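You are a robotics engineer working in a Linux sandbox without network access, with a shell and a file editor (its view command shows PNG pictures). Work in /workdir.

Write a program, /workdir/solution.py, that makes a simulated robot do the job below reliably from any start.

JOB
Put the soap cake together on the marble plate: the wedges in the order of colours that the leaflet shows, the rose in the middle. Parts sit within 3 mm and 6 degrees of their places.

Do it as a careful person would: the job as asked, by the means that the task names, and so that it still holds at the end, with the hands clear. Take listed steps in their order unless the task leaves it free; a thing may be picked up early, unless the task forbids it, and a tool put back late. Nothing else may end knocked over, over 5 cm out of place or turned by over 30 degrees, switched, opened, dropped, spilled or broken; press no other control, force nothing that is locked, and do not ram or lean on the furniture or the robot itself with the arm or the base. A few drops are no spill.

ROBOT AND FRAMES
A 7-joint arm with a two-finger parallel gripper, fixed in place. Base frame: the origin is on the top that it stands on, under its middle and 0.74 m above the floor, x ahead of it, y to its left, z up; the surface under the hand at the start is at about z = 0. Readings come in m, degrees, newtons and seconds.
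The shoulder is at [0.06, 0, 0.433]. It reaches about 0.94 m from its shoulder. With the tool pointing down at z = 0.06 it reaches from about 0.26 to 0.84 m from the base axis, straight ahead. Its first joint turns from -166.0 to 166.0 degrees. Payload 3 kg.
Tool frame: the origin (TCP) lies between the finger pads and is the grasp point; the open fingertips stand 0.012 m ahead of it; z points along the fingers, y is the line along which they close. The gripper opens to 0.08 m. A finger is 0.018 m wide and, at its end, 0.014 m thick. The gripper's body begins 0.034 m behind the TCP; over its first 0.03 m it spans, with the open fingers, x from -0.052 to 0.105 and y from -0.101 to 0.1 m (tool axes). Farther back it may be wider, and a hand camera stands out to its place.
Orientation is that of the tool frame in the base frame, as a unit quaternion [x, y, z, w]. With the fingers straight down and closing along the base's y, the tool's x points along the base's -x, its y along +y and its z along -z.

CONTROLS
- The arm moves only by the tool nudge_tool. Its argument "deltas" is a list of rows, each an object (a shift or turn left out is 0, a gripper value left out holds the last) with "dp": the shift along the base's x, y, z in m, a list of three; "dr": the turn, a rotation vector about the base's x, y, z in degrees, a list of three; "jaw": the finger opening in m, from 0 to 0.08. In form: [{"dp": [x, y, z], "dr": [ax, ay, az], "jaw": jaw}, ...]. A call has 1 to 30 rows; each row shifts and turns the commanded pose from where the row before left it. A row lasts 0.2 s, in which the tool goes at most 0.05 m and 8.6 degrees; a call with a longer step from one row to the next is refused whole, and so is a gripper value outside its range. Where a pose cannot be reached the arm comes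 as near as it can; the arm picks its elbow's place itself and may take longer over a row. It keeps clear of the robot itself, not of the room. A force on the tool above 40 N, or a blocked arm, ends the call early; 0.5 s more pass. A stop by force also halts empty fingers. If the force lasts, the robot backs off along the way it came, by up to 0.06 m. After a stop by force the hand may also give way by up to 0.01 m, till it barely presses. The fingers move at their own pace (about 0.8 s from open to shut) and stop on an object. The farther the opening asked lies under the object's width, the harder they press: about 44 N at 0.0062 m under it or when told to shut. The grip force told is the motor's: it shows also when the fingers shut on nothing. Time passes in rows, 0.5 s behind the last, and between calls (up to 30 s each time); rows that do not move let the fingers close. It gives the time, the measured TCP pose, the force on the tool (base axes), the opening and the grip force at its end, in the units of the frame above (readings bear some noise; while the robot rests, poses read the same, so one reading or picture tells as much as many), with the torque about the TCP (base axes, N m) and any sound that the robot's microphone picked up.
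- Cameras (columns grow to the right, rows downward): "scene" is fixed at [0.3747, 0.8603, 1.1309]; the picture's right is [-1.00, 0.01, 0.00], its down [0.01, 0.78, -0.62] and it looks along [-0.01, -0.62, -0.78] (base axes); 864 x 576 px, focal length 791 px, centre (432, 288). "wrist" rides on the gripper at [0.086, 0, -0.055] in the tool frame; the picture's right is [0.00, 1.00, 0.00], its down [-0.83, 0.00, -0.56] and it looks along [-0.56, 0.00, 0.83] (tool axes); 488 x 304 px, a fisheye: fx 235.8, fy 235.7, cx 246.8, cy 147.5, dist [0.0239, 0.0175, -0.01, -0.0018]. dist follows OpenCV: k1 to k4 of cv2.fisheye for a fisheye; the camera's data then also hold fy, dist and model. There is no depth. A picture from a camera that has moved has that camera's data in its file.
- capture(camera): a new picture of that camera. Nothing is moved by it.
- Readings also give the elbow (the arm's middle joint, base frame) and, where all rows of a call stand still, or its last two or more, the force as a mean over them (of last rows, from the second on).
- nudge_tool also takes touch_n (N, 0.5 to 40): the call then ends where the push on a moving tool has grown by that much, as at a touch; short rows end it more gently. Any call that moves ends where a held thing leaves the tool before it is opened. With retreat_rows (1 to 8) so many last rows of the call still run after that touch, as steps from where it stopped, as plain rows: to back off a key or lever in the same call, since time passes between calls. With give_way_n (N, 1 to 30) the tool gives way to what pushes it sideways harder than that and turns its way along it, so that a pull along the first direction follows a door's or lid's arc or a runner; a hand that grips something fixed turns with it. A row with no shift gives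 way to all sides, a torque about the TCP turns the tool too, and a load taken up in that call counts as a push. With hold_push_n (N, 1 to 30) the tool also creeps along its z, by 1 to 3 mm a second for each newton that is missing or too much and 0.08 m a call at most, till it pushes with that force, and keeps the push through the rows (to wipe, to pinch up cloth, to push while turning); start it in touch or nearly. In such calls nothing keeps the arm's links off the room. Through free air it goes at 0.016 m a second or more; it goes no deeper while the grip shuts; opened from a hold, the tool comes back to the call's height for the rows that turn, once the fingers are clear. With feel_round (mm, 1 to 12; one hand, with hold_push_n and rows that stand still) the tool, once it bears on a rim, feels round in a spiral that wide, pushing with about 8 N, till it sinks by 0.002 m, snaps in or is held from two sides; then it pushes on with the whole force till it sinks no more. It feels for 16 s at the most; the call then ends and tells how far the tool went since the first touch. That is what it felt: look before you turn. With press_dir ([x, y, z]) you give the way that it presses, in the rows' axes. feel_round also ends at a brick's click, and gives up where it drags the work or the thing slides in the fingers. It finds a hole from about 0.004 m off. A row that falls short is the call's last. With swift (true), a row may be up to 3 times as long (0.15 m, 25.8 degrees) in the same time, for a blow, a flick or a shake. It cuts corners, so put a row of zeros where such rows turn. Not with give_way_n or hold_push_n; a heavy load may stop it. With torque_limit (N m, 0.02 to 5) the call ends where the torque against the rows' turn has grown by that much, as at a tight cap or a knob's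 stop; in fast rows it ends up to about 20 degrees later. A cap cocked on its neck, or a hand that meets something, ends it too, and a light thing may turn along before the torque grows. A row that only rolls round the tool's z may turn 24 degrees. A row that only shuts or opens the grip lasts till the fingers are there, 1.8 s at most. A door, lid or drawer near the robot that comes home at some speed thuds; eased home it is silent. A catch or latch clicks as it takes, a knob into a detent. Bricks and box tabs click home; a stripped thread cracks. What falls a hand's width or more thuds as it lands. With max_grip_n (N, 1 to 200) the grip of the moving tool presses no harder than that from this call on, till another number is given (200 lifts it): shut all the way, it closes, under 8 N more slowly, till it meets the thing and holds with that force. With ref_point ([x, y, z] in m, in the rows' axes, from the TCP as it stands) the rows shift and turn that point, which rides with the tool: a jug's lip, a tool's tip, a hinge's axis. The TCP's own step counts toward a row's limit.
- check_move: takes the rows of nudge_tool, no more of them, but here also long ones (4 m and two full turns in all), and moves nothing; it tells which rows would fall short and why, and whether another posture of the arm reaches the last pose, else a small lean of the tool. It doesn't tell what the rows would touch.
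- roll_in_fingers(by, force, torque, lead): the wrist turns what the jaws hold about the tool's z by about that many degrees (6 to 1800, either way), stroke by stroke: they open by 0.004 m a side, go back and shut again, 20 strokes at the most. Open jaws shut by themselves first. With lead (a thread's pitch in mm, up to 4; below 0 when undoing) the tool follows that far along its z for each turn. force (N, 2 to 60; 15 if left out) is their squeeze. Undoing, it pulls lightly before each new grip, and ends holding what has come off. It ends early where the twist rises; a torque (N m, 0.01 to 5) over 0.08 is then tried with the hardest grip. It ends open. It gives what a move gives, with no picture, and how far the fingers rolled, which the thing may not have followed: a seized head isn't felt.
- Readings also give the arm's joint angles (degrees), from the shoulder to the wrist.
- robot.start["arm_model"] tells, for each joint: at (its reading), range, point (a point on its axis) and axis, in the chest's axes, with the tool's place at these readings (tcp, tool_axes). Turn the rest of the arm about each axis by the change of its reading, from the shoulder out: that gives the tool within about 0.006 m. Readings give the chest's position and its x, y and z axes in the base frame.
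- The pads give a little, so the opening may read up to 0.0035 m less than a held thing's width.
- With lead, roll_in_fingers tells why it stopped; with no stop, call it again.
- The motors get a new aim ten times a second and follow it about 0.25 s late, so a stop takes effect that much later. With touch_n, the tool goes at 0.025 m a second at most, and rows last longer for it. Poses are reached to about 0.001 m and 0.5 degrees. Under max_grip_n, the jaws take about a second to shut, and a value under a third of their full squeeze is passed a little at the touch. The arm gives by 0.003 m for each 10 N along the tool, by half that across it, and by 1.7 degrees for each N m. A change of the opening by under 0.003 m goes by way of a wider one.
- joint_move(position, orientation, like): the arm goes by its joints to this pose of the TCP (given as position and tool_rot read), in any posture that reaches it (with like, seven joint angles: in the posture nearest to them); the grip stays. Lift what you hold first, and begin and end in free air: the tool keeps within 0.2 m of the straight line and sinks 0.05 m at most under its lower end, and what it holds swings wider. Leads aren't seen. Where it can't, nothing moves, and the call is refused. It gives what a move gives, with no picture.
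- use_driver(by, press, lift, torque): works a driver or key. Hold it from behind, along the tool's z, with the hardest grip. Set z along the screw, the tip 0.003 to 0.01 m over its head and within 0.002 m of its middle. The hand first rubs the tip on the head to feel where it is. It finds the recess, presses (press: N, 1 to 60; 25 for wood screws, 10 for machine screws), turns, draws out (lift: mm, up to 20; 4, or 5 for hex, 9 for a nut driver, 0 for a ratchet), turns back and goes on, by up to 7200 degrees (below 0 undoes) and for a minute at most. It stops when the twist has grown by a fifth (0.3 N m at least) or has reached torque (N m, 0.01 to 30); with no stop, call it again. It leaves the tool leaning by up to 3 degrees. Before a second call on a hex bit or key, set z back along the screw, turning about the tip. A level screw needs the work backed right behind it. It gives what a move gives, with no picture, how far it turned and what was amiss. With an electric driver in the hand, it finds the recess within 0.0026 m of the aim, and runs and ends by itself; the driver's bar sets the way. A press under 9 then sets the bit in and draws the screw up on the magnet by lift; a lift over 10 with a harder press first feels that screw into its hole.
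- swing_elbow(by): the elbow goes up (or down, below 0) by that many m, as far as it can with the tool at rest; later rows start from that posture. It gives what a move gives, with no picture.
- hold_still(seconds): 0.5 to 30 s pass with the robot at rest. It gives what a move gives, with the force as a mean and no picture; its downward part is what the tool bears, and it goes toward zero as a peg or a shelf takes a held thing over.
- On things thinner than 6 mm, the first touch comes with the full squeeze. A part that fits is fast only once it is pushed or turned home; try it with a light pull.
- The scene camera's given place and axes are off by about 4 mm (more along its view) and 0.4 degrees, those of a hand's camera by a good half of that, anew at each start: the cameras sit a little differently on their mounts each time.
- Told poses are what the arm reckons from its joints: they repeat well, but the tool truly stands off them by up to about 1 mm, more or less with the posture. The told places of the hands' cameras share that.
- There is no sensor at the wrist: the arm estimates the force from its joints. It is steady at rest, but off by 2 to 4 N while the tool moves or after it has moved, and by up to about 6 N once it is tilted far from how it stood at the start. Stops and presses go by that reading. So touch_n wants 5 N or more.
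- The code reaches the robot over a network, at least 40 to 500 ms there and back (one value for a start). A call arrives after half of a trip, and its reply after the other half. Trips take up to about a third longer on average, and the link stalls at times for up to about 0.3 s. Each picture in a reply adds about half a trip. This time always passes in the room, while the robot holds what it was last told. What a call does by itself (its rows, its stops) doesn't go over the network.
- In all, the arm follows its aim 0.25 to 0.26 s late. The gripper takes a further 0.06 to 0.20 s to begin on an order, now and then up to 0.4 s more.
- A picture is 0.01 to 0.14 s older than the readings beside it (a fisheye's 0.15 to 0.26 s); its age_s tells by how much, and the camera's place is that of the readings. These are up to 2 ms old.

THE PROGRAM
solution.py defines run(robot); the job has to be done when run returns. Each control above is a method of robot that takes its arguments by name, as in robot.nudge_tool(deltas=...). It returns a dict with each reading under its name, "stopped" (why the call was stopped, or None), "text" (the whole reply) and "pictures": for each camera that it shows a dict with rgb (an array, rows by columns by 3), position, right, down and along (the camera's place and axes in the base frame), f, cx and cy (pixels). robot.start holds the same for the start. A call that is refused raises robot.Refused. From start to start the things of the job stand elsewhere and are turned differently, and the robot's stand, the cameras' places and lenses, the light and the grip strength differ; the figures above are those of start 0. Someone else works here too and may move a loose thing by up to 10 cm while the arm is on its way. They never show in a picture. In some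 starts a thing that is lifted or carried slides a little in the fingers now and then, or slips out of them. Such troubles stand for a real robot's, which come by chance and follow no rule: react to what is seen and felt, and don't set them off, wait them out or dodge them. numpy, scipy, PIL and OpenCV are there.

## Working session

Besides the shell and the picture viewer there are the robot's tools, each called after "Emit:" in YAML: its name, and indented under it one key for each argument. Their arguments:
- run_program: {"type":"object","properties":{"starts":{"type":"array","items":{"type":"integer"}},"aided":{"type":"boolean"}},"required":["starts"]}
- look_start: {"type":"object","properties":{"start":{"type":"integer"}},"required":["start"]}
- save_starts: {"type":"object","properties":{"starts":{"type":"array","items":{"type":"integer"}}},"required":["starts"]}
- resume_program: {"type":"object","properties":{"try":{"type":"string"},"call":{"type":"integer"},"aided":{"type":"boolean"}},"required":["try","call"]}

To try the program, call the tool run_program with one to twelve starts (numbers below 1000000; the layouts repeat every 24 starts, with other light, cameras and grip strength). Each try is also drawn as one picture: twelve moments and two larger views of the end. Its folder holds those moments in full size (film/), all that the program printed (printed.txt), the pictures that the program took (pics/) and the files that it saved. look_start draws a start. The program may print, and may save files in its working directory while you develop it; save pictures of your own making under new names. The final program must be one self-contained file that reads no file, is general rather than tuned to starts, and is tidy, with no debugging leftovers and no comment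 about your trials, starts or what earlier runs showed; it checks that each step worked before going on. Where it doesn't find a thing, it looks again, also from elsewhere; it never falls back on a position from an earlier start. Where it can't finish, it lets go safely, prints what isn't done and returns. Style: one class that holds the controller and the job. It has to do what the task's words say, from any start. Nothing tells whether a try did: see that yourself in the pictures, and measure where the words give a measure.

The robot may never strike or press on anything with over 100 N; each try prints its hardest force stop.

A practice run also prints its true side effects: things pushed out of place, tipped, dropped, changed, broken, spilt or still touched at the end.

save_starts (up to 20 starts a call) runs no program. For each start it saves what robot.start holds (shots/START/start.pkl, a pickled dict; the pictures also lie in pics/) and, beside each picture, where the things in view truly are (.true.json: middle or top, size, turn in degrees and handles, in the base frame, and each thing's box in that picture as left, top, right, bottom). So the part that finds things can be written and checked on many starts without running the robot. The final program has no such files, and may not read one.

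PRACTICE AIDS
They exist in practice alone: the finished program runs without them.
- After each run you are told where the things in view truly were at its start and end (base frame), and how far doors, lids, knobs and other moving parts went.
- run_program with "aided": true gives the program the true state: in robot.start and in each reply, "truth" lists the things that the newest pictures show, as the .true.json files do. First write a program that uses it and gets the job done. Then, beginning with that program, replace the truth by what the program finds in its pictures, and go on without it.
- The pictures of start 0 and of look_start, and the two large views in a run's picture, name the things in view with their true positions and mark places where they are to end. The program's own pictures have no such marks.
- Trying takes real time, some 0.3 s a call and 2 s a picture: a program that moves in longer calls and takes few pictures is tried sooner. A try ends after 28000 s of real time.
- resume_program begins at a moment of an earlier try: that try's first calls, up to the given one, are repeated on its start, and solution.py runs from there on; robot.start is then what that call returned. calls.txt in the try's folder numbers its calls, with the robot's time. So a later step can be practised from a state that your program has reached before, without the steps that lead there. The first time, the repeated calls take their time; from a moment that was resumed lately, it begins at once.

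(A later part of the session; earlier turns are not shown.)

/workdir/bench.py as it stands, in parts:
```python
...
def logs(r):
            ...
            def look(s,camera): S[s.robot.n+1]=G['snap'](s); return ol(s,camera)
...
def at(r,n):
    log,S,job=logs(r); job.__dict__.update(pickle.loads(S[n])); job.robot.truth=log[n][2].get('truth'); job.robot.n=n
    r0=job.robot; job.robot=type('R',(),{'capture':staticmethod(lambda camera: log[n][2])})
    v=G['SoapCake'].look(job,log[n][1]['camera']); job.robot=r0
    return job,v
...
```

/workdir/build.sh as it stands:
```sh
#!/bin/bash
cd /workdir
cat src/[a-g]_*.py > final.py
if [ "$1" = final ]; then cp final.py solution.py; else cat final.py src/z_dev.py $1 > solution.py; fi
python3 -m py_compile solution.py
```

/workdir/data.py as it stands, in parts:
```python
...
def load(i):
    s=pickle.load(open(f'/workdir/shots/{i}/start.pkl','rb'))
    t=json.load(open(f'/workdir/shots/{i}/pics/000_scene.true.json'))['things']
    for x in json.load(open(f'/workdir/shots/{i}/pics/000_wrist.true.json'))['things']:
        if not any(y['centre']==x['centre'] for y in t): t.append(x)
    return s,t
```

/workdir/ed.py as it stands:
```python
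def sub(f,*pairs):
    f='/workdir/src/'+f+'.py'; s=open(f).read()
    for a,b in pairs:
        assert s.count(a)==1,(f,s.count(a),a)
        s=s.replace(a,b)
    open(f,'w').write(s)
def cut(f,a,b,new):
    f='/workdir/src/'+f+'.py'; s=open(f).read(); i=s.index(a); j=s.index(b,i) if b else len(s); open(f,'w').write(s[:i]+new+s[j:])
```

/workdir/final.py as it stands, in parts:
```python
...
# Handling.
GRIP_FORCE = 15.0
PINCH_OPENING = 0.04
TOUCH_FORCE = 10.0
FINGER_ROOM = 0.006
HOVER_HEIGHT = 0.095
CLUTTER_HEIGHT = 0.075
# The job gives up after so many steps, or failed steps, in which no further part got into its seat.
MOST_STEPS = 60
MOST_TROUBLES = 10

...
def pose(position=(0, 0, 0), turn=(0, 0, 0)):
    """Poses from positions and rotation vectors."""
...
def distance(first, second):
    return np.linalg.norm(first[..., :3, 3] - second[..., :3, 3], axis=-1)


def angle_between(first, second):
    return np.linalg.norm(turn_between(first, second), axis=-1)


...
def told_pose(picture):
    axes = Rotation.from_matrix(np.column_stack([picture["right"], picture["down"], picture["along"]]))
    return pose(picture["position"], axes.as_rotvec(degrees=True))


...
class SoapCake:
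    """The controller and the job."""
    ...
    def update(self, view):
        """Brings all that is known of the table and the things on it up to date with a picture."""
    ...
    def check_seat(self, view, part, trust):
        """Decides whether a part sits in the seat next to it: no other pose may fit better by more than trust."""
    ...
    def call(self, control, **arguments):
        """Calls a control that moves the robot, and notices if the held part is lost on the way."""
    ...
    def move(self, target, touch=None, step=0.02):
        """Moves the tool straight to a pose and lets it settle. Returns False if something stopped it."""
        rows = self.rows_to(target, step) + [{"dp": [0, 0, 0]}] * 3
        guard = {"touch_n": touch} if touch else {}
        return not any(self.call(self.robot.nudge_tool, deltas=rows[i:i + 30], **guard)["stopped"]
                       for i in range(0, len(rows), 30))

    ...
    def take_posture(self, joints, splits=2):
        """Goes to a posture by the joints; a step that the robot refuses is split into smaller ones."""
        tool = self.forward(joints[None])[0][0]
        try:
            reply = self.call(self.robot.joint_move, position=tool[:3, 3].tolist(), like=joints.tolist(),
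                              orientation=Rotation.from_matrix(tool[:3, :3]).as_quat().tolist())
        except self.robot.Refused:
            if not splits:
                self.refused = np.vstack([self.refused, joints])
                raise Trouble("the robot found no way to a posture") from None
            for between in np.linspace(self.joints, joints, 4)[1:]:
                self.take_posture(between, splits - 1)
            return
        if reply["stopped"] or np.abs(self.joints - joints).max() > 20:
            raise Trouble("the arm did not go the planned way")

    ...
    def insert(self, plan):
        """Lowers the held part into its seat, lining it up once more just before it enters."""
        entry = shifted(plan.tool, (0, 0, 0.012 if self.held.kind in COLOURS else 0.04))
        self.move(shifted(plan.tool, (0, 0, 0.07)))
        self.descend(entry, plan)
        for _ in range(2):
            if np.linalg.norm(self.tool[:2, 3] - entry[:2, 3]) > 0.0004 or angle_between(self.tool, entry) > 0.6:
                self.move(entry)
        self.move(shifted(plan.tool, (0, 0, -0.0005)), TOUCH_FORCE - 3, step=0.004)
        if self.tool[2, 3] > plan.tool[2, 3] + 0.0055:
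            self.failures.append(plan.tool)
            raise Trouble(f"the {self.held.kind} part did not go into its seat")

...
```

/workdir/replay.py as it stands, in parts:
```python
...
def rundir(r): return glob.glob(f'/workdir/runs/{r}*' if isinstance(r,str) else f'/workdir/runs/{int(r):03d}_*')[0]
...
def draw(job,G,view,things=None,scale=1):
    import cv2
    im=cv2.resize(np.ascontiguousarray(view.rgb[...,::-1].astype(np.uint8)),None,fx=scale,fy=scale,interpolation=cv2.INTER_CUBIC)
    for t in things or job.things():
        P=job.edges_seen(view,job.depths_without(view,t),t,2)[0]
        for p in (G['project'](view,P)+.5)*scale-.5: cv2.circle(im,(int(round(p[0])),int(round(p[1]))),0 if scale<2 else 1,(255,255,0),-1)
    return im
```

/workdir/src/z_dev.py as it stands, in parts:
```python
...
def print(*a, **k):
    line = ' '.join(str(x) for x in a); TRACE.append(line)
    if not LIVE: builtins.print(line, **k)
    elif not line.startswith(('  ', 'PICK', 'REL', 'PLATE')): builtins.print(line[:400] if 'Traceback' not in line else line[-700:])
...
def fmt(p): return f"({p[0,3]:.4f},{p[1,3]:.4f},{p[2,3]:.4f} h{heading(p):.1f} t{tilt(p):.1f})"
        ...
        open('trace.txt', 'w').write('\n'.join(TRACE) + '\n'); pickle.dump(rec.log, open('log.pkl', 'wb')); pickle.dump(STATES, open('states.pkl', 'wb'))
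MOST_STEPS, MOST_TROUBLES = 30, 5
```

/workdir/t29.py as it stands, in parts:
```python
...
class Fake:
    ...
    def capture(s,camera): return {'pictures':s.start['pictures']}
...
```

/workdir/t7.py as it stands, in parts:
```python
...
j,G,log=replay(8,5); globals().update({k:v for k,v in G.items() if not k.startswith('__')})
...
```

Emit:
run_program:
  starts: [56,57,58,59]

```text
start 56: the program ran to its end; ended at 688 s after 356 calls; force stops 0; side effects: none; picture: runs/026_start56/film.png
truly, at the start (base frame, m): marble plate middle [0.561, 0.103, 0.012], turned -135.0 degrees; pink soap wedge middle [0.49, -0.038, 0.029], turned 108.0 degrees; purple soap wedge middle [0.632, 0.324, 0.029], turned -47.0 degrees; yellow soap wedge middle [0.37, -0.083, 0.029], turned -83.0 degrees; black soap wedge middle [0.863, 0.165, 0.029], turned 3.0 degrees; pink soap wedge middle [0.726, 0.407, 0.029], turned 108.0 degrees; purple soap wedge middle [0.322, 0.125, 0.029], turned -2.0 degrees; yellow soap wedge middle [0.753, 0.258, 0.029], turned -176.0 degrees; black soap wedge middle [0.24, -0.154, 0.029], turned -46.0 degrees; soap rose middle [0.416, 0.173, 0.036], turned -94.0 degrees; soap cake leaflet middle [0.709, -0.114, 0.133], turned -135.0 degrees
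truly, at the end (base frame, m): marble plate middle [0.561, 0.103, 0.012], turned -135.0 degrees; pink soap wedge middle [0.524, 0.14, 0.045], turned 135.0 degrees; purple soap wedge middle [0.614, 0.104, 0.045], turned 1.0 degrees; yellow soap wedge middle [0.598, 0.14, 0.045], turned 46.0 degrees; black soap wedge middle [0.562, 0.155, 0.045], turned 90.0 degrees; pink soap wedge middle [0.599, 0.067, 0.045], turned -44.0 degrees; purple soap wedge middle [0.509, 0.103, 0.045], turned -179.0 degrees; yellow soap wedge middle [0.525, 0.067, 0.045], turned -135.0 degrees; black soap wedge middle [0.562, 0.051, 0.045], turned -89.0 degrees; soap rose middle [0.561, 0.103, 0.052], turned -93.0 degrees; soap cake leaflet middle [0.709, -0.114, 0.133], turned -135.0 degrees
Looking again: the part slipped out of the fingers.
Looking again: the part slipped out of the fingers.
The cake is put together.

start 57: the program ran to its end; ended at 796 s after 386 calls; force stops 0; side effects: none; picture: runs/026_start57/film.png
truly, at the start (base frame, m): marble plate middle [0.351, 0.529, 0.012], turned 55.0 degrees; pink soap wedge middle [0.504, 0.643, 0.029], turned 155.0 degrees; purple soap wedge middle [0.423, 0.232, 0.029], turned 97.0 degrees; yellow soap wedge middle [0.624, 0.649, 0.029], turned -62.0 degrees; black soap wedge middle [0.276, 0.28, 0.029], turned 129.0 degrees; pink soap wedge middle [0.051, 0.511, 0.029], turned 6.0 degrees; purple soap wedge middle [0.496, 0.421, 0.029], turned 113.0 degrees; yellow soap wedge middle [0.153, 0.442, 0.029], turned 151.0 degrees; black soap wedge middle [0.62, 0.424, 0.029], turned 15.0 degrees; soap rose middle [0.083, 0.319, 0.036], turned -177.0 degrees; soap cake leaflet middle [0.214, 0.74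, 0.133], turned 43.0 degrees
truly, at the end (base frame, m): marble plate middle [0.351, 0.529, 0.012], turned 55.0 degrees; pink soap wedge middle [0.308, 0.56, 0.045], turned 146.0 degrees; purple soap wedge middle [0.403, 0.538, 0.045], turned 10.0 degrees; yellow soap wedge middle [0.38, 0.573, 0.045], turned 56.0 degrees; black soap wedge middle [0.361, 0.478, 0.045], turned -80.0 degrees; pink soap wedge middle [0.394, 0.5, 0.045], turned -35.0 degrees; purple soap wedge middle [0.3, 0.519, 0.045], turned -170.0 degrees; yellow soap wedge middle [0.322, 0.486, 0.045], turned -125.0 degrees; black soap wedge middle [0.341, 0.581, 0.045], turned 100.0 degrees; soap rose middle [0.351, 0.529, 0.052], turned 178.0 degrees; soap cake leaflet middle [0.214, 0.74, 0.133], turned 43.0 degrees
Looking again: the black part is no longer where it was.
Looking again: the black part is no longer where it was.
Looking again: the black part is no longer where it was.
Looking again: the black part is no longer where it was.
Looking again: the black part is no longer where it was.
Looking again: the black part is no longer where it was.
The cake is put together.

start 58: the program ran to its end; ended at 593 s after 292 calls; force stops 0; side effects: none; picture: runs/026_start58/film.png
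truly, at the start (base frame, m): marble plate middle [0.506, -0.04, 0.012], turned 34.0 degrees; pink soap wedge middle [0.719, -0.239, 0.029], turned -113.0 degrees; purple soap wedge middle [0.34, 0.253, 0.029], turned 107.0 degrees; yellow soap wedge middle [0.522, -0.301, 0.029], turned 1.0 degrees; black soap wedge middle [0.33, 0.025, 0.029], turned -164.0 degrees; pink soap wedge middle [0.217, 0.087, 0.029], turned -142.0 degrees; purple soap wedge middle [0.616, -0.338, 0.029], turned 75.0 degrees; yellow soap wedge middle [0.314, 0.158, 0.029], turned 160.0 degrees; black soap wedge middle [0.793, -0.319, 0.029], turned -163.0 degrees; soap rose middle [0.355, -0.183, 0.036], turned -178.0 degrees
truly, at the end (base frame, m): marble plate middle [0.506, -0.04, 0.012], turned 34.0 degrees; pink soap wedge middle [0.463, -0.07, 0.045], turned -146.0 degrees; purple soap wedge middle [0.496, -0.092, 0.045], turned -101.0 degrees; yellow soap wedge middle [0.476, 0.002, 0.045], turned 125.0 degrees; black soap wedge middle [0.454, -0.03, 0.045], turned 170.0 degrees; pink soap wedge middle [0.549, -0.012, 0.045], turned 34.0 degrees; purple soap wedge middle [0.516, 0.011, 0.045], turned 79.0 degrees; yellow soap wedge middle [0.536, -0.083, 0.045], turned -56.0 degrees; black soap wedge middle [0.557, -0.051, 0.045], turned -11.0 degrees; soap rose middle [0.506, -0.04, 0.052], turned -174.0 degrees; soap cake leaflet middle [0.739, 0.052, 0.133], turned -47.0 degrees
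Looking again: the pink part is no longer where it was.
The cake is put together.

start 59: the program ran to its end; ended at 519 s after 269 calls; force stops 0; side effects: none; picture: runs/026_start59/film.png
truly, at the start (base frame, m): marble plate middle [0.336, 0.407, 0.012], turned -29.0 degrees; pink soap wedge middle [0.412, 0.183, 0.029], turned -139.0 degrees; purple soap wedge middle [0.244, 0.693, 0.029], turned -146.0 degrees; yellow soap wedge middle [0.16, 0.323, 0.029], turned 79.0 degrees; black soap wedge middle [0.275, 0.613, 0.029], turned 84.0 degrees; pink soap wedge middle [0.254, 0.821, 0.029], turned -93.0 degrees; purple soap wedge middle [0.255, 0.216, 0.029], turned 46.0 degrees; yellow soap wedge middle [0.154, 0.481, 0.029], turned 146.0 degrees; black soap wedge middle [0.378, 0.072, 0.029], turned 62.0 degrees; soap rose middle [0.42, 0.618, 0.036], turned -176.0 degrees; soap cake leaflet middle [0.581, 0.457, 0.133], turned -91.0 degrees
truly, at the end (base frame, m): marble plate middle [0.336, 0.407, 0.012], turned -28.0 degrees; pink soap wedge middle [0.286, 0.392, 0.045], turned -164.0 degrees; purple soap wedge middle [0.312, 0.361, 0.045], turned -118.0 degrees; yellow soap wedge middle [0.322, 0.458, 0.045], turned 107.0 degrees; black soap wedge middle [0.291, 0.431, 0.045], turned 152.0 degrees; pink soap wedge middle [0.386, 0.422, 0.045], turned 17.0 degrees; purple soap wedge middle [0.361, 0.453, 0.045], turned 62.0 degrees; yellow soap wedge middle [0.351, 0.357, 0.045], turned -74.0 degrees; black soap wedge middle [0.382, 0.383, 0.045], turned -28.0 degrees; soap rose middle [0.336, 0.407, 0.052], turned 170.0 degrees; soap cake leaflet middle [0.581, 0.457, 0.133], turned -91.0 degrees
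Looking again: the purple part is no longer where it was.
The cake is put together.
```

```bash
cd /workdir && sed -i 's/^MOST_STEPS, MOST_TROUBLES = 30, 5/MOST_STEPS, MOST_TROUBLES = 40, 8/' src/z_dev.py && ./build.sh && echo ok
```

```text
ok
```

Emit:
run_program:
  starts: [57]
  aided: true

```text
start 57: the program ran to its end; ended at 709 s after 355 calls; force stops 0; side effects: none; picture: runs/027_start57/film.png
truly, at the start (base frame, m): marble plate middle [0.351, 0.529, 0.012], turned 55.0 degrees; pink soap wedge middle [0.504, 0.643, 0.029], turned 155.0 degrees; purple soap wedge middle [0.423, 0.232, 0.029], turned 97.0 degrees; yellow soap wedge middle [0.624, 0.649, 0.029], turned -62.0 degrees; black soap wedge middle [0.276, 0.28, 0.029], turned 129.0 degrees; pink soap wedge middle [0.051, 0.511, 0.029], turned 6.0 degrees; purple soap wedge middle [0.496, 0.421, 0.029], turned 113.0 degrees; yellow soap wedge middle [0.153, 0.442, 0.029], turned 151.0 degrees; black soap wedge middle [0.62, 0.424, 0.029], turned 15.0 degrees; soap rose middle [0.083, 0.319, 0.036], turned -177.0 degrees; soap cake leaflet middle [0.214, 0.74, 0.133], turned 43.0 degrees
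truly, at the end (base frame, m): marble plate middle [0.351, 0.529, 0.012], turned 55.0 degrees; pink soap wedge middle [0.308, 0.56, 0.045], turned 145.0 degrees; purple soap wedge middle [0.403, 0.538, 0.045], turned 10.0 degrees; yellow soap wedge middle [0.38, 0.572, 0.045], turned 56.0 degrees; black soap wedge middle [0.36, 0.478, 0.045], turned -80.0 degrees; pink soap wedge middle [0.394, 0.5, 0.045], turned -35.0 degrees; purple soap wedge middle [0.3, 0.521, 0.045], turned -170.0 degrees; yellow soap wedge middle [0.322, 0.486, 0.045], turned -125.0 degrees; black soap wedge middle [0.341, 0.58, 0.045], turned 100.0 degrees; soap rose middle [0.35, 0.529, 0.052], turned 179.0 degrees; soap cake leaflet middle [0.214, 0.74, 0.133], turned 43.0 degrees
Looking again: the part slipped out of the fingers.
Looking again: the part slipped out of the fingers.
Looking again: the part slipped out of the fingers.
Looking again: the part slipped out of the fingers.
Looking again: the part slipped out of the fingers.
Looking again: the part slipped out of the fingers.
Looking again: the part slipped out of the fingers.
The cake is put together.
END [] cpu 128 mount [ 83.3   2.4 -51.9]
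```

```bash
cd /workdir && grep -n -B3 -A1 "no longer" runs/027_start57/trace.txt | cut -c1-220
```

```text
(no output)
```

```bash
cd /workdir && grep -E "PICK|slipped|stopped|\+" runs/027_start57/trace.txt | cut -c1-170 | head -60; ls runs/026_start57/pics | head -5; ls runs/026_start57/pics | wc -l; awk '{print $1,$2,$4}' runs/026_start57/calls.txt | sed -n '225,330p' | sed 's/nudge_tool/n/; s/joint_move/J/; s/capture/C/' | tr '\n' ';'
```

```text
   [2] scene 3.4s +yellow +yellow +pink +purple +rose +pink +purple +black +black
PICK [37] pink (0.0510,0.5108,-0.0001 h6.4 t0.1) err[-0.0, -0.2, -0.1] 0.4d T0 tilt 0 seat=True open 0.060 q=[91, 29, 1, 133, -1, 19, -4]
PICK [59] pink (0.5042,0.6435,-0.0001 h155.2 t0.1) err[0.1, 0.4, -0.1] 0.2d T0 tilt 0 seat=True open 0.060 q=[56, 60, -2, 73, 5, 38, -13]
PICK [83] purple (0.4961,0.4211,-0.0002 h113.1 t0.1) err[0.0, 0.1, -0.2] 0.1d T0 tilt 0 seat=True open 0.060 q=[52, 39, -7, 112, 10, 30, 14]
PICK [106] purple (0.4226,0.2322,-0.0003 h97.3 t0.1) err[-0.4, 0.2, -0.3] 0.3d T0 tilt 0 seat=True open 0.060 q=[33, 22, -1, 148, 1, 10, -155]
   [114] stopped: stopped in row 8: the held thing left the tool; the commanded pose is now the measured one F=[-0.2, -0.3, 1.7]
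Looking again: the part slipped out of the fingers.
   [115] scene 4.3s +purple(0.4234,0.2112,-0.0000 h100.9 t0.0)
PICK [119] purple (0.4231,0.2114,-0.0004 h101.2 t0.1) err[-0.9, 0.4, -0.4] 0.2d T0 tilt 0 seat=True open 0.060 q=[29, 21, 1, 150, -1, 9, -160]
   [127] stopped: stopped in row 7: the held thing left the tool; the commanded pose is now the measured one F=[1.5, -0.1, 1.5]
Looking again: the part slipped out of the fingers.
   [128] scene 4.3s +purple(0.4234,0.2108,-0.0001 h101.6 t0.0)
PICK [129] purple (0.4233,0.2110,-0.0003 h102.0 t0.1) err[-0.7, -0.0, -0.3] -0.0d T0 tilt 0 seat=True open 0.060 q=[31, 21, -1, 150, 0, 9, -161]
PICK [151] yellow (0.1532,0.4420,-0.0001 h150.9 t0.1) err[0.2, -0.0, -0.1] -0.1d T0 tilt 0 seat=True open 0.060 q=[84, 23, -4, 144, 8, 12, 11]
   [159] stopped: stopped in row 8: the held thing left the tool; the commanded pose is now the measured one F=[0.3, -0.3, 0.2]
Looking again: the part slipped out of the fingers.
   [160] scene 2.0s +yellow(0.1554,0.4366,-0.0000 h150.7 t0.0)
PICK [161] yellow (0.1565,0.4367,-0.0002 h150.8 t0.1) err[-0.6, -0.3, -0.2] -0.2d T0 tilt 0 seat=True open 0.060 q=[84, 23, -4, 144, 10, 13, 10]
PICK [183] yellow (0.6235,0.6494,0.0003 h-62.2 t0.0) err[-0.5, 0.4, 0.3] -0.2d T0 tilt 40 seat=False open 0.060 q=[72, 70, -29, 75, 13, 6, -151]
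   [191] stopped: stopped in row 7: the held thing left the tool; the commanded pose is now the measured one F=[0.0, 0.3, 1.0]
Looking again: the part slipped out of the fingers.
   [192] scene 1.6s +yellow(0.6194,0.6479,-0.0002 h-61.1 t0.1)
PICK [193] yellow (0.6178,0.6492,0.0006 h-61.3 t0.0) err[-0.2, 1.2, 0.6] -0.3d T0 tilt 40 seat=False open 0.060 q=[71, 72, -28, 72, 13, 5, -151]
   [201] stopped: stopped in row 9: the held thing left the tool; the commanded pose is now the measured one F=[-0.5, -0.7, 0.6]
Looking again: the part slipped out of the fingers.
   [202] scene 1.5s +yellow(0.5780,0.6555,-0.0002 h-63.9 t0.0)
PICK [206] yellow (0.5763,0.6561,0.0001 h-63.6 t0.0) err[-0.7, 1.1, 0.1] 0.4d T0 tilt 30 seat=False open 0.060 q=[65, 65, -16, 73, -7, 18, -139]
   [214] stopped: stopped in row 8: the held thing left the tool; the commanded pose is now the measured one F=[-0.1, -1.1, 0.5]
Looking again: the part slipped out of the fingers.
   [215] scene 2.0s +yellow(0.5564,0.6517,-0.0001 h-80.8 t0.1)
PICK [219] yellow (0.5546,0.6525,0.0003 h-80.8 t0.0) err[-0.4, 0.5, 0.3] 0.2d T0 tilt 30 seat=False open 0.060 q=[74, 66, -25, 72, -6, 27, -118]
PICK [244] yellow (0.4295,0.3408,-0.0000 h-90.0 t0.1) err[-0.5, 0.8, -0.0] 0.0d T0 tilt 0 seat=True open 0.060 q=[47, 28, -4, 135, 5, 18, -141]
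PICK [265] black (0.6190,0.4235,-0.0004 h15.6 t0.0) err[-1.0, -0.5, -0.4] 0.6d T0 tilt 0 seat=True open 0.060 q=[48, 52, -13, 86, 15, 43, 103]
PICK [289] black (0.2760,0.2802,-0.0004 h128.8 t0.0) err[-0.0, 0.1, -0.4] -0.2d T0 tilt 0 seat=True open 0.060 q=[45, 16, 3, 161, -17, 3, 26]
   [297] stopped: stopped in row 8: the held thing left the tool; the commanded pose is now the measured one F=[-1.1, -0.8, 1.2]
Looking again: the part slipped out of the fingers.
   [298] scene 1.9s +black(0.2739,0.2703,-0.0001 h149.6 t0.0)
PICK [302] black (0.2757,0.2703,-0.0003 h150.6 t0.0) err[0.7, 0.3, -0.3] 0.6d T0 tilt 0 seat=True open 0.060 q=[55, 16, -1, 163, 11, 2, -18]
PICK [326] rose (0.0837,0.3199,0.0002 h-0.0 t0.0) err[0.6, 0.9, 0.2] 177.0d T0 tilt 0 seat=True open 0.053 q=[78, 5, 7, 169, -5, 6, -121]
000_scene.json
000_scene.png
000_wrist.json
000_wrist.png
002_scene.json
200
225 448.0 n;226 449.6 n;227 453.0 n;228 453.2 C;229 456.8 n;230 458.4 n;231 459.9 n;232 462.2 n;233 465.3 J;234 468.1 J;235 469.6 n;236 469.8 C;237 473.5 n;238 477.2 n;239 478.8 n;240 479.9 n;241 482.2 n;242 482.4 C;243 483.7 C;244 486.3 n;245 486.5 C;246 491.4 n;247 492.9 n;248 496.4 n;249 496.6 C;250 501.8 n;251 502.0 C;252 502.6 C;253 508.2 n;254 511.6 n;255 511.8 C;256 516.7 n;257 516.9 C;258 517.5 C;259 520.5 n;260 524.0 n;261 524.2 C;262 529.1 n;263 529.4 C;264 530.3 C;265 535.5 n;266 538.9 n;267 539.1 C;268 544.0 n;269 544.2 C;270 544.8 C;271 550.2 n;272 553.7 n;273 553.9 C;274 557.0 n;275 557.2 C;276 557.8 C;277 561.4 n;278 564.8 n;279 565.0 C;280 576.3 n;281 576.5 C;282 582.2 C;283 587.7 n;284 591.1 n;285 591.4 C;286 597.5 n;287 599.1 n;288 600.6 n;289 603.0 n;290 604.8 J;291 606.3 n;292 606.5 C;293 609.8 n;294 615.0 n;295 616.1 n;296 618.4 n;297 618.6 C;298 620.6 C;299 623.0 n;300 623.2 C;301 626.9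 n;302 630.4 n;303 630.6 C;304 635.9 n;305 637.4 n;306 638.9 n;307 641.3 n;308 642.6 J;309 644.1 n;310 644.4 C;311 647.7 n;312 651.4 n;313 652.9 n;314 654.1 n;315 656.4 n;316 656.6 C;317 658.0 C;318 660.5 n;319 660.7 C;320 663.4 n;321 665.0 n;322 668.4 n;323 668.6 C;324 674.9 n;325 676.2 n;326 677.8 n;327 680.2 n;328 682.0 J;329 683.6 n;330 683.8 C;
```

```bash
cd /workdir && ls runs/026_start57/pics | grep png | tr '\n' ' ' | cut -c700-1300; cat runs/026_start57/pics/249_wrist.json; python3 - <<'E'
import cv2,numpy as np
ims=[cv2.imread(f'/workdir/runs/026_start57/pics/{n}_wrist.png') for n in (245,249,252,255,279,285)]
cv2.imwrite('/workdir/v/a.png',np.vstack([np.hstack(ims[:3]),np.hstack(ims[3:])]))
E
```

```text
 259_wrist.png 263_wrist.png 272_wrist.png 278_wrist.png 279_scene.png 281_wrist.png 285_wrist.png 287_scene.png 288_wrist.png 291_wrist.png 293_scene.png 294_wrist.png 297_wrist.png 299_scene.png 300_wrist.png 303_wrist.png 305_scene.png 306_wrist.png 309_wrist.png 311_scene.png 312_wrist.png 315_wrist.png 317_scene.png 318_wrist.png 321_wrist.png 328_wrist.png 334_wrist.png 335_scene.png 337_wrist.png 340_wrist.png 347_wrist.png 354_wrist.png 355_scene.png 357_wrist.png 361_wrist.png 368_wrist.png 374_wrist.png 375_scene.png 377_wrist.png 380_wrist.png 387_wrist.png 394_wrist.png 395_scene.pncat: runs/026_start57/pics/249_wrist.json: No such file or directory
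[ WARN:0@0.016] global loadsave.cpp:275 findDecoder imread_('/workdir/runs/026_start57/pics/245_wrist.png'): can't open/read file: check file path/integrity
[ WARN:0@0.016] global loadsave.cpp:275 findDecoder imread_('/workdir/runs/026_start57/pics/249_wrist.png'): can't open/read file: check file path/integrity
[ WARN:0@0.016] global loadsave.cpp:275 findDecoder imread_('/workdir/runs/026_start57/pics/252_wrist.png'): can't open/read file: check file path/integrity
[ WARN:0@0.016] global loadsave.cpp:275 findDecoder imread_('/workdir/runs/026_start57/pics/255_wrist.png'): can't open/read file: check file path/integrity
[ WARN:0@0.016] global loadsave.cpp:275 findDecoder imread_('/workdir/runs/026_start57/pics/279_wrist.png'): can't open/read file: check file path/integrity
Traceback (most recent call last):
  File "<stdin>", line 3, in <module>
ValueError: all the input arrays must have same number of dimensions, but the array at index 0 has 1 dimension(s) and the array at index 2 has 3 dimension(s)
```

View /workdir/v/a.png

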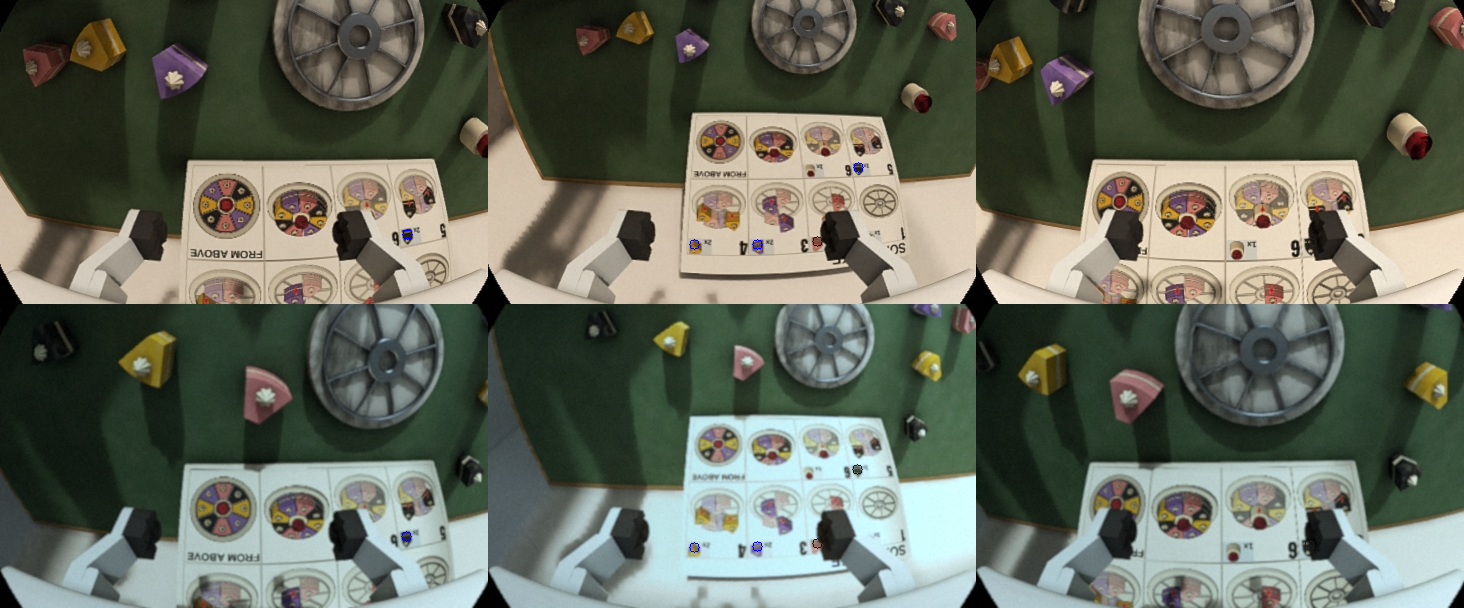

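```bash
cd /workdir && python3 - <<'E'
import cv2,numpy as np
ims=[cv2.imread(f'/workdir/runs/026_start57/pics/{n}_wrist.png') for n in (281,285,288,291,318,321)]
cv2.imwrite('/workdir/v/a.png',np.vstack([np.hstack(ims[:3]),np.hstack(ims[3:])]))
E
cat runs/026_start57/pics/285_wrist.json; cat replay.py
```

```text
{"position": [0.4363, 0.4901, 0.1537], "right": [0.1737, -0.9848, 0.0011], "down": [-0.8495, -0.1494, 0.506], "along": [-0.4981, -0.0889, -0.8626], "f": 235.8, "cx": 246.8, "cy": 147.5, "fy": 235.7, "dist": [0.0239, 0.0175, -0.01, -0.0018], "model": "fisheye", "age_s": 0.224}"""replay(run, upto): runs the run's own solution.py (or the current one) on the logged replies; stops before call number upto+1."""
import pickle,glob,io,contextlib,numpy as np
class Stop(BaseException): pass
class Refused(Exception): pass
class Play:
    Refused=Refused
    def __init__(s,log,upto): s.log=log; s.start=log[0][2]; s.n=0; s.upto=upto
    def __getattr__(s,name):
        def f(**k):
            if s.n>=s.upto or s.n+1>=len(s.log): raise Stop()
            s.n+=1; nm,kk,rep=s.log[s.n]
            if nm!=name: print('DIVERGED at',s.n,nm,name); raise Stop()
            if isinstance(rep,str): raise Refused(rep)
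            return rep
        return f
def rundir(r): return glob.glob(f'/workdir/runs/{r}*' if isinstance(r,str) else f'/workdir/runs/{int(r):03d}_*')[0]
def replay(r,upto,current=False,quiet=True):
    d=rundir(r); log=pickle.load(open(d+'/log.pkl','rb')); G={}
    exec(open('/workdir/solution.py' if current else d+'/solution.py').read(),G)
    job=G['Dev'](G['Rec'](Play(log,upto)))
    try:
        with contextlib.redirect_stdout(io.StringIO()) if quiet else contextlib.nullcontext(): job.run()
    except Stop: pass
    return job,G,log
def view_of(job,log,n):
    """prepared view of the capture with call number n, with the job's present readings"""
    r=job.robot; job.robot=type('R',(),{'capture':staticmethod(lambda camera: log[n][2])})
    try: return job.look(log[n][1]['camera'])
    finally: job.robot=r
def draw(job,G,view,things=None,scale=1):
    import cv2
    im=cv2.resize(np.ascontiguousarray(view.rgb[...,::-1].astype(np.uint8)),None,fx=scale,fy=scale,interpolation=cv2.INTER_CUBIC)
    for t in things or job.things():
        P=job.edges_seen(view,job.depths_without(view,t),t,2)[0]
        for p in (G['project'](view,P)+.5)*scale-.5: cv2.circle(im,(int(round(p[0])),int(round(p[1]))),0 if scale<2 else 1,(255,255,0),-1)
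    return im
```

View /workdir/v/a.png

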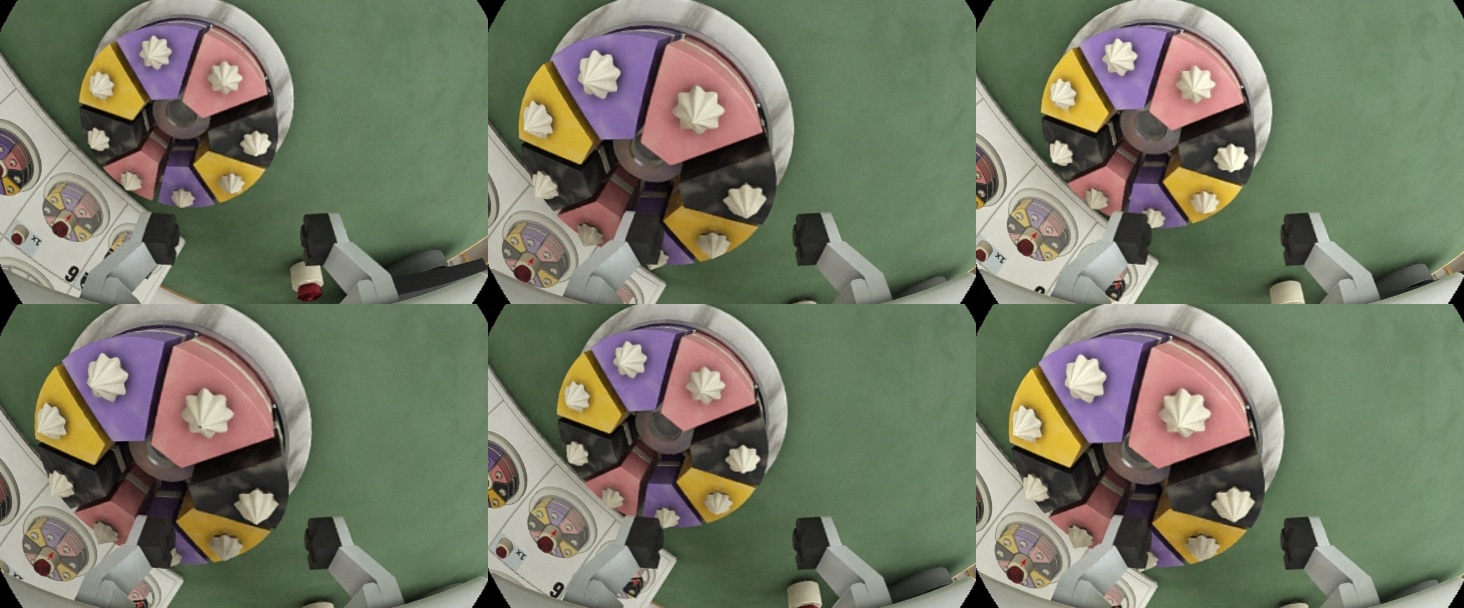

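```bash
cd /workdir && cat > solution.py <<'E'
def run(robot):
    T=robot.capture(camera='wrist')['truth']; T=T['things'] if isinstance(T,dict) else T
    for x in T:
        if 'black' in x['name'] or 'plate' in x['name']: print(x['name'],x['centre'],x['yaw'],x['tilt'])
    print({k:v for k,v in robot.start.items() if k in('position','tool_rot','finger_gap','joint angles')})
E
```

```text
(no output)
```

Emit:
resume_program:
  try: "026_start57"
  call: 241
  aided: true

```text
start 57: the program ran to its end; ended at 483 s after 1 calls; force stops 0; side effects: none; picture: runs/028_start57/film.png
truly, at the start (base frame, m): marble plate middle [0.351, 0.529, 0.012], turned 55.0 degrees; pink soap wedge middle [0.504, 0.643, 0.029], turned 155.0 degrees; purple soap wedge middle [0.423, 0.232, 0.029], turned 97.0 degrees; yellow soap wedge middle [0.624, 0.649, 0.029], turned -62.0 degrees; black soap wedge middle [0.276, 0.28, 0.029], turned 129.0 degrees; pink soap wedge middle [0.051, 0.511, 0.029], turned 6.0 degrees; purple soap wedge middle [0.496, 0.421, 0.029], turned 113.0 degrees; yellow soap wedge middle [0.153, 0.442, 0.029], turned 151.0 degrees; black soap wedge middle [0.62, 0.424, 0.029], turned 15.0 degrees; soap rose middle [0.083, 0.319, 0.036], turned -177.0 degrees; soap cake leaflet middle [0.214, 0.74, 0.133], turned 43.0 degrees
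truly, at the end (base frame, m): marble plate middle [0.351, 0.529, 0.012], turned 55.0 degrees; pink soap wedge middle [0.308, 0.56, 0.045], turned 146.0 degrees; purple soap wedge middle [0.403, 0.538, 0.045], turned 10.0 degrees; yellow soap wedge middle [0.38, 0.573, 0.045], turned 56.0 degrees; black soap wedge middle [0.359, 0.477, 0.048], turned -79.0 degrees; pink soap wedge middle [0.394, 0.5, 0.045], turned -35.0 degrees; purple soap wedge middle [0.3, 0.519, 0.045], turned -170.0 degrees; yellow soap wedge middle [0.322, 0.486, 0.045], turned -125.0 degrees; black soap wedge middle [0.341, 0.581, 0.045], turned 100.0 degrees; soap rose middle [0.083, 0.319, 0.036], turned -177.0 degrees; soap cake leaflet middle [0.214, 0.74, 0.133], turned 43.0 degrees
marble plate [0.351, 0.529, 0.012] 55.0 0
black soap wedge [0.359, 0.477, 0.048] -79.0 6
black soap wedge [0.341, 0.581, 0.045] 100.0 0
{'position': [0.3612, 0.4787, 0.1483], 'tool_rot': [0.996, 0.091, -0.003, 0.0], 'finger_gap': 0.0556, 'joint angles': [57.2, 30.8, 0.5, 122.6, -0.1, 26.7, -132.7]}
```

```bash
cd /workdir && cat > solution.py <<'E'
def show(robot,rep,tag):
    T=robot.capture(camera='wrist')['truth']; T=T['things'] if isinstance(T,dict) else T
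    print(tag,rep['position'],rep['wrist_force'],rep['moment'],(rep.get('stopped') or '')[:30],[(x['centre'],x['yaw'],x['tilt']) for x in T if 'plate' in x['name'] or 'black' in x['name'] and x['centre'][1]<.5])
def run(robot):
    show(robot,robot.start,'start')
    z=robot.start['position'][2]
    for f in (7,12,16,22):
        d=z-0.0475
        if d<0.001: break
        rep=robot.nudge_tool(deltas=[{'dp':[0,0,-d/4]}]*4+[{'dp':[0,0,0]}]*3,touch_n=f); z=rep['position'][2]; show(robot,rep,f)
    show(robot,robot.nudge_tool(deltas=[{'jaw':0.056}]),'open')
E
```

```text
(no output)
```

Emit:
resume_program:
  try: "026_start57"
  call: 239
  aided: true

```text
start 57: the program ran to its end; ended at 490 s after 11 calls; force stops 0; side effects: none; picture: runs/029_start57/film.png
truly, at the start (base frame, m): marble plate middle [0.351, 0.529, 0.012], turned 55.0 degrees; pink soap wedge middle [0.504, 0.643, 0.029], turned 155.0 degrees; purple soap wedge middle [0.423, 0.232, 0.029], turned 97.0 degrees; yellow soap wedge middle [0.624, 0.649, 0.029], turned -62.0 degrees; black soap wedge middle [0.276, 0.28, 0.029], turned 129.0 degrees; pink soap wedge middle [0.051, 0.511, 0.029], turned 6.0 degrees; purple soap wedge middle [0.496, 0.421, 0.029], turned 113.0 degrees; yellow soap wedge middle [0.153, 0.442, 0.029], turned 151.0 degrees; black soap wedge middle [0.62, 0.424, 0.029], turned 15.0 degrees; soap rose middle [0.083, 0.319, 0.036], turned -177.0 degrees; soap cake leaflet middle [0.214, 0.74, 0.133], turned 43.0 degrees
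truly, at the end (base frame, m): marble plate middle [0.351, 0.529, 0.012], turned 55.0 degrees; pink soap wedge middle [0.308, 0.56, 0.045], turned 146.0 degrees; purple soap wedge middle [0.403, 0.538, 0.045], turned 10.0 degrees; yellow soap wedge middle [0.38, 0.573, 0.045], turned 56.0 degrees; black soap wedge middle [0.359, 0.478, 0.048], turned -79.0 degrees; pink soap wedge middle [0.394, 0.5, 0.045], turned -35.0 degrees; purple soap wedge middle [0.3, 0.519, 0.045], turned -170.0 degrees; yellow soap wedge middle [0.322, 0.486, 0.045], turned -125.0 degrees; black soap wedge middle [0.341, 0.581, 0.045], turned 100.0 degrees; soap rose middle [0.083, 0.319, 0.036], turned -177.0 degrees; soap cake leaflet middle [0.214, 0.74, 0.133], turned 43.0 degrees
start [0.361, 0.4789, 0.0532] [-1.2, -1.5, 1.6] [0.2, -0.01, 0.15] stopped in row 4: the force on [([0.351, 0.529, 0.012], 55.0, 0), ([0.362, 0.479, 0.05], -80.0, 0)]
7 [0.3609, 0.4788, 0.053] [-0.8, -1.8, 1.4] [0.22, 0.0, 0.01] stopped in row 4: the force on [([0.351, 0.529, 0.012], 55.0, 0), ([0.362, 0.479, 0.05], -80.0, 0)]
12 [0.3607, 0.4788, 0.0528] [-1.9, -0.8, 0.8] [0.14, -0.1, -0.02] stopped in row 5: the force on [([0.351, 0.529, 0.012], 55.0, 0), ([0.362, 0.479, 0.05], -80.0, 0)]
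16 [0.3605, 0.4789, 0.0518] [-4.5, -6.1, 11.3] [0.09, -0.03, -0.08]  [([0.351, 0.529, 0.012], 55.0, 0), ([0.361, 0.479, 0.05], -79.0, 2)]
22 [0.3605, 0.4792, 0.0481] [-2.0, -5.2, 11.7] [0.22, 0.11, 0.11]  [([0.351, 0.529, 0.012], 55.0, 0), ([0.36, 0.479, 0.049], -79.0, 4)]
open [0.3605, 0.4792, 0.048] [0.3, -0.5, 1.6] [0.04, 0.17, 0.15]  [([0.351, 0.529, 0.012], 55.0, 0), ([0.359, 0.478, 0.048], -79.0, 6)]
```

```bash
cd /workdir && cat > solution.py <<'E'
def show(robot,rep,tag):
    T=robot.capture(camera='wrist')['truth']; T=T['things'] if isinstance(T,dict) else T
    print(tag,rep['clock'],rep['position'],rep['tool_rot'],rep['wrist_force'],(rep.get('stopped') or '')[:200],[(x['centre'],x['yaw'],x['tilt']) for x in T if 'plate' in x['name'] or 'black' in x['name'] and x['centre'][1]<.5])
def run(robot):
    show(robot,robot.start,'start')
    rep=robot.nudge_tool(deltas=[{'dp':[0,0,0]}]*3,hold_push_n=6,feel_round=3,press_dir=[0,0,-1]); show(robot,rep,'feel'); print(rep['text'][:900])
    show(robot,robot.nudge_tool(deltas=[{'jaw':0.056}]),'open')
E
```

```text
(no output)
```

Emit:
resume_program:
  try: "026_start57"
  call: 239
  aided: true

```text
start 57: the program ran to its end; ended at 485 s after 5 calls; force stops 0; side effects: none; picture: runs/030_start57/film.png
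truly, at the start (base frame, m): marble plate middle [0.351, 0.529, 0.012], turned 55.0 degrees; pink soap wedge middle [0.504, 0.643, 0.029], turned 155.0 degrees; purple soap wedge middle [0.423, 0.232, 0.029], turned 97.0 degrees; yellow soap wedge middle [0.624, 0.649, 0.029], turned -62.0 degrees; black soap wedge middle [0.276, 0.28, 0.029], turned 129.0 degrees; pink soap wedge middle [0.051, 0.511, 0.029], turned 6.0 degrees; purple soap wedge middle [0.496, 0.421, 0.029], turned 113.0 degrees; yellow soap wedge middle [0.153, 0.442, 0.029], turned 151.0 degrees; black soap wedge middle [0.62, 0.424, 0.029], turned 15.0 degrees; soap rose middle [0.083, 0.319, 0.036], turned -177.0 degrees; soap cake leaflet middle [0.214, 0.74, 0.133], turned 43.0 degrees
truly, at the end (base frame, m): marble plate middle [0.351, 0.529, 0.012], turned 55.0 degrees; pink soap wedge middle [0.308, 0.56, 0.045], turned 146.0 degrees; purple soap wedge middle [0.403, 0.538, 0.045], turned 10.0 degrees; yellow soap wedge middle [0.38, 0.573, 0.045], turned 56.0 degrees; black soap wedge middle [0.361, 0.478, 0.045], turned -80.0 degrees; pink soap wedge middle [0.394, 0.5, 0.045], turned -35.0 degrees; purple soap wedge middle [0.3, 0.519, 0.045], turned -170.0 degrees; yellow soap wedge middle [0.322, 0.486, 0.045], turned -125.0 degrees; black soap wedge middle [0.341, 0.581, 0.045], turned 100.0 degrees; soap rose middle [0.083, 0.319, 0.036], turned -177.0 degrees; soap cake leaflet middle [0.214, 0.74, 0.133], turned 43.0 degrees
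start 478.8 [0.361, 0.4789, 0.0532] [0.996, 0.091, 0.0, 0.002] [-1.2, -1.5, 1.6] stopped in row 4: the force on the tool changed by as much as was asked; the commanded pose now lies on the row's line, as far along as the tool got [([0.351, 0.529, 0.012], 55.0, 0), ([0.362, 0.479, 0.05], -80.0, 0)]
feel 482.6 [0.36, 0.4784, 0.0479] [0.996, 0.091, -0.003, 0.0] [-0.9, -0.3, 1.4] stopped in row 3: it sank and bears again, or is held from two sides; the commanded pose is now the measured one [([0.351, 0.529, 0.012], 55.0, 0), ([0.361, 0.478, 0.045], -80.0, 0)]
clock: 482.6
position: [0.36, 0.4784, 0.0479]
tool_rot: [0.996, 0.091, -0.003, 0.0]
wrist_force: [-0.9, -0.3, 1.4]
mean force: [-1.95, -2.28, 4.97]
moment: [0.1, -0.07, 0.03]
finger_gap: 0.0479
grasp_force: 14.1
joint angles: [58.2, 45.4, -0.2, 117.1, 1.0, 17.8, -133.4]
elbow: [0.2091, 0.24, 0.596]
joints allow a turn about the tool's z of: [290.0, -110.0]
the tool went since the first touch: [-0.0012, -0.0004, -0.0053]
chest position: [0.0, 0.0001, 0.4328]
chest axes: [[1.0, 0.0, 0.0], [0.0, 1.0, 0.0], [0.0, 0.0, 1.0]]
stopped in row 3: it sank and bears again, or is held from two sides; the commanded pose is now the measured one
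open 484.1 [0.3601, 0.4784, 0.0479] [0.996, 0.091, -0.003, 0.0] [-0.3, 0.2, 0.6]  [([0.351, 0.529, 0.012], 55.0, 0), ([0.361, 0.478, 0.045], -80.0, 0)]
```

```bash
cd /workdir && PYTHONPATH=/workdir python3 - <<'E'
from ed import *
sub('g_job',
("""        if self.tool[2, 3] > plan.tool[2, 3] + 0.0055:
""","""        for _ in range(2):
            if 0.002 < self.tool[2, 3] - plan.tool[2, 3] < 0.01:
                self.call(self.robot.nudge_tool, deltas=[{"dp": [0, 0, 0]}] * 3, press_dir=[0, 0, -1],
                          hold_push_n=SEAT_FORCE, feel_round=3)
        if self.tool[2, 3] > plan.tool[2, 3] + 0.0035:
"""),
("TOUCH_FORCE - 3, step","SEAT_FORCE, step"),
('''"""Lowers the held part into its seat, lining it up once more just before it enters."""''',
 '''"""Lowers the held part into its seat, lining it up just before it enters and feeling round if it catches."""'''))
sub('a_head',("GRIP_FORCE = 15.0","GRIP_FORCE = 20.0"),("TOUCH_FORCE = 10.0\n","TOUCH_FORCE = 10.0\nSEAT_FORCE = 7.0\n"),("MOST_STEPS = 60","MOST_STEPS = 80"),("MOST_TROUBLES = 10","MOST_TROUBLES = 14"))
E
./build.sh; cat > t37.py <<'E'
from bench import *
import json
r='027_start57'; log,S,job=logs(r)
tr=open(rundir(r)+'/trace.txt').read().splitlines(); n=int([l for l in tr if l.startswith('REL') and 'black' in l][-1].split('[')[1].split(']')[0])+3
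job,v=at(r,n); m0=np.linalg.inv(pose(log[0][2]['position'],Rotation.from_quat(log[0][2]['tool_rot']).as_rotvec(degrees=True)))@told_pose(log[0][2]['pictures']['wrist'])
part=min([p for p in job.parts if p.kind=='black'],key=lambda p:distance(p.pose,job.tool)); print(fmt(part.pose),part.seat, fmt(job.tool))
def view(k,gap):
    p=json.load(open(f'runs/026_start57/pics/{k}_wrist.json')); p['rgb']=cv2.imread(f'runs/026_start57/pics/{k}_wrist.png')[...,::-1]
    job.tool=told_pose(p)@np.linalg.inv(m0); job.gap=gap; r0=job.robot; job.robot=type('R',(),{'capture':staticmethod(lambda camera: {'pictures':{'wrist':p}})})
    v=SoapCake.look(job,'wrist'); job.robot=r0; job.robot.truth=[{'name':'black soap wedge','centre':[.359,.4775,.048],'yaw':-79,'tilt':6}]; return v
v=view(278,.0556); job.update(v); job.check_seat(v,part,0.2); print(fmt(part.pose))
ims=[]
for k in (281,285,288,291,294,297,300,303,306,309,312,315,318,321):
    was=part.pose; v=view(k,.06); job.update(v); print(k,fmt(part.pose),part.in_view,part.seat,round(distance(was,part.pose)*1e3,1),angle_between(was,part.pose).round(1),'z',job.tool[2,3].round(3))
    ims.append(draw(job,G,v,[part],2)[150:550,250:700])
cv2.imwrite('v/a.png',np.vstack([np.hstack(ims[:3]),np.hstack(ims[3:6])]))
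E
python3 t37.py 2>&1 | cut -c1-200
```

```text
(0.3595,0.4785,0.0192 h-79.7 t0.3) 5 (0.3627,0.4794,0.1492 h10.4 t179.4)
   seat black None [0.46 0.59 0.72 0.66 0.48 0.63 0.33] err[-3.6, -1.2, -0.7] -1.8d T6
(0.3565,0.4780,0.0184 h-80.8 t3.9)
   seat black None [0.44 0.72 0.72 0.66 0.42 0.62 0.32] err[-3.7, -1.1, -1.0] -1.9d T6
281 (0.3562,0.4781,0.0181 h-80.9 t3.9) True None 0.4 0.3 z 0.148
   seat black None [0.44 0.68 0.6  0.61 0.43 0.35 0.24] err[-3.5, -2.0, -0.2] -2.9d T6
285 (0.3606,0.4764,0.0192 h-81.9 t10.1) True None 4.8 8.3 z 0.094
   seat black None [0.44 0.73 0.74 0.66 0.38 0.43 0.36] err[-3.9, -1.3, -0.9] -1.9d T6
288 (0.3558,0.4780,0.0182 h-80.9 t3.8) True None 5.1 8.8 z 0.13
   seat black None [0.4  0.65 0.66 0.63 0.4  0.36 0.21] err[-3.4, -1.7, 0.3] -3.0d T6
291 (0.3606,0.4763,0.0198 h-82.0 t9.9) True None 5.3 8.7 z 0.092
   seat black None [0.46 0.7  0.75 0.69 0.49 0.55 0.35] err[-3.0, -1.9, -0.2] 0.2d T6
294 (0.3579,0.4751,0.0188 h-78.8 t4.0) True None 3.0 7.1 z 0.13
   seat black None [0.35 0.69 0.66 0.62 0.43 0.37 0.3 ] err[-3.6, -1.8, -0.2] -2.8d T6
297 (0.3606,0.4767,0.0192 h-81.8 t10.5) True None 3.2 7.8 z 0.094
   seat black None [0.5  0.74 0.73 0.6  0.44 0.42 0.38] err[-3.9, -1.4, -0.8] -2.0d T6
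300 (0.3561,0.4776,0.0183 h-81.0 t3.5) True None 4.7 8.4 z 0.13
   seat black None [0.4  0.7  0.58 0.68 0.38 0.41 0.26] err[-3.5, -1.9, -0.2] -2.7d T6
303 (0.3603,0.4762,0.0192 h-81.7 t9.6) True None 4.5 7.8 z 0.093
   seat black None [0.45 0.7  0.7  0.66 0.4  0.63 0.34] err[-3.1, -1.9, 0.1] -0.5d T6
306 (0.3578,0.4756,0.0192 h-79.5 t3.7) True None 2.6 6.3 z 0.13
   seat black None [0.42 0.73 0.59 0.63 0.44 0.39 0.26] err[-2.4, -1.6, 0.3] -1.2d T6
309 (0.3620,0.4769,0.0199 h-80.2 t11.0) True None 4.5 7.4 z 0.093
   seat black None [0.4  0.73 0.71 0.64 0.4  0.45 0.31] err[-4.0, -1.3, -0.8] -2.1d T6
312 (0.3558,0.4778,0.0183 h-81.1 t3.6) True None 6.4 9.3 z 0.131
   seat black None [0.4  0.57 0.64 0.64 0.41 0.44 0.21] err[-3.2, -1.3, -0.2] -1.2d T6
315 (0.3579,0.4772,0.0189 h-80.2 t4.7) True None 2.3 3.0 z 0.093
   seat black None [0.46 0.7  0.77 0.67 0.32 0.58 0.38] err[-3.5, -1.6, -0.2] -1.6d T6
318 (0.3569,0.4768,0.0188 h-80.6 t3.3) True None 1.2 1.5 z 0.13
   seat black None [0.39 0.66 0.52 0.58 0.46 0.44 0.22] err[-3.2, -1.5, -0.3] -1.9d T6
321 (0.3577,0.4770,0.0188 h-80.9 t4.4) True None 0.8 1.1 z 0.094
```

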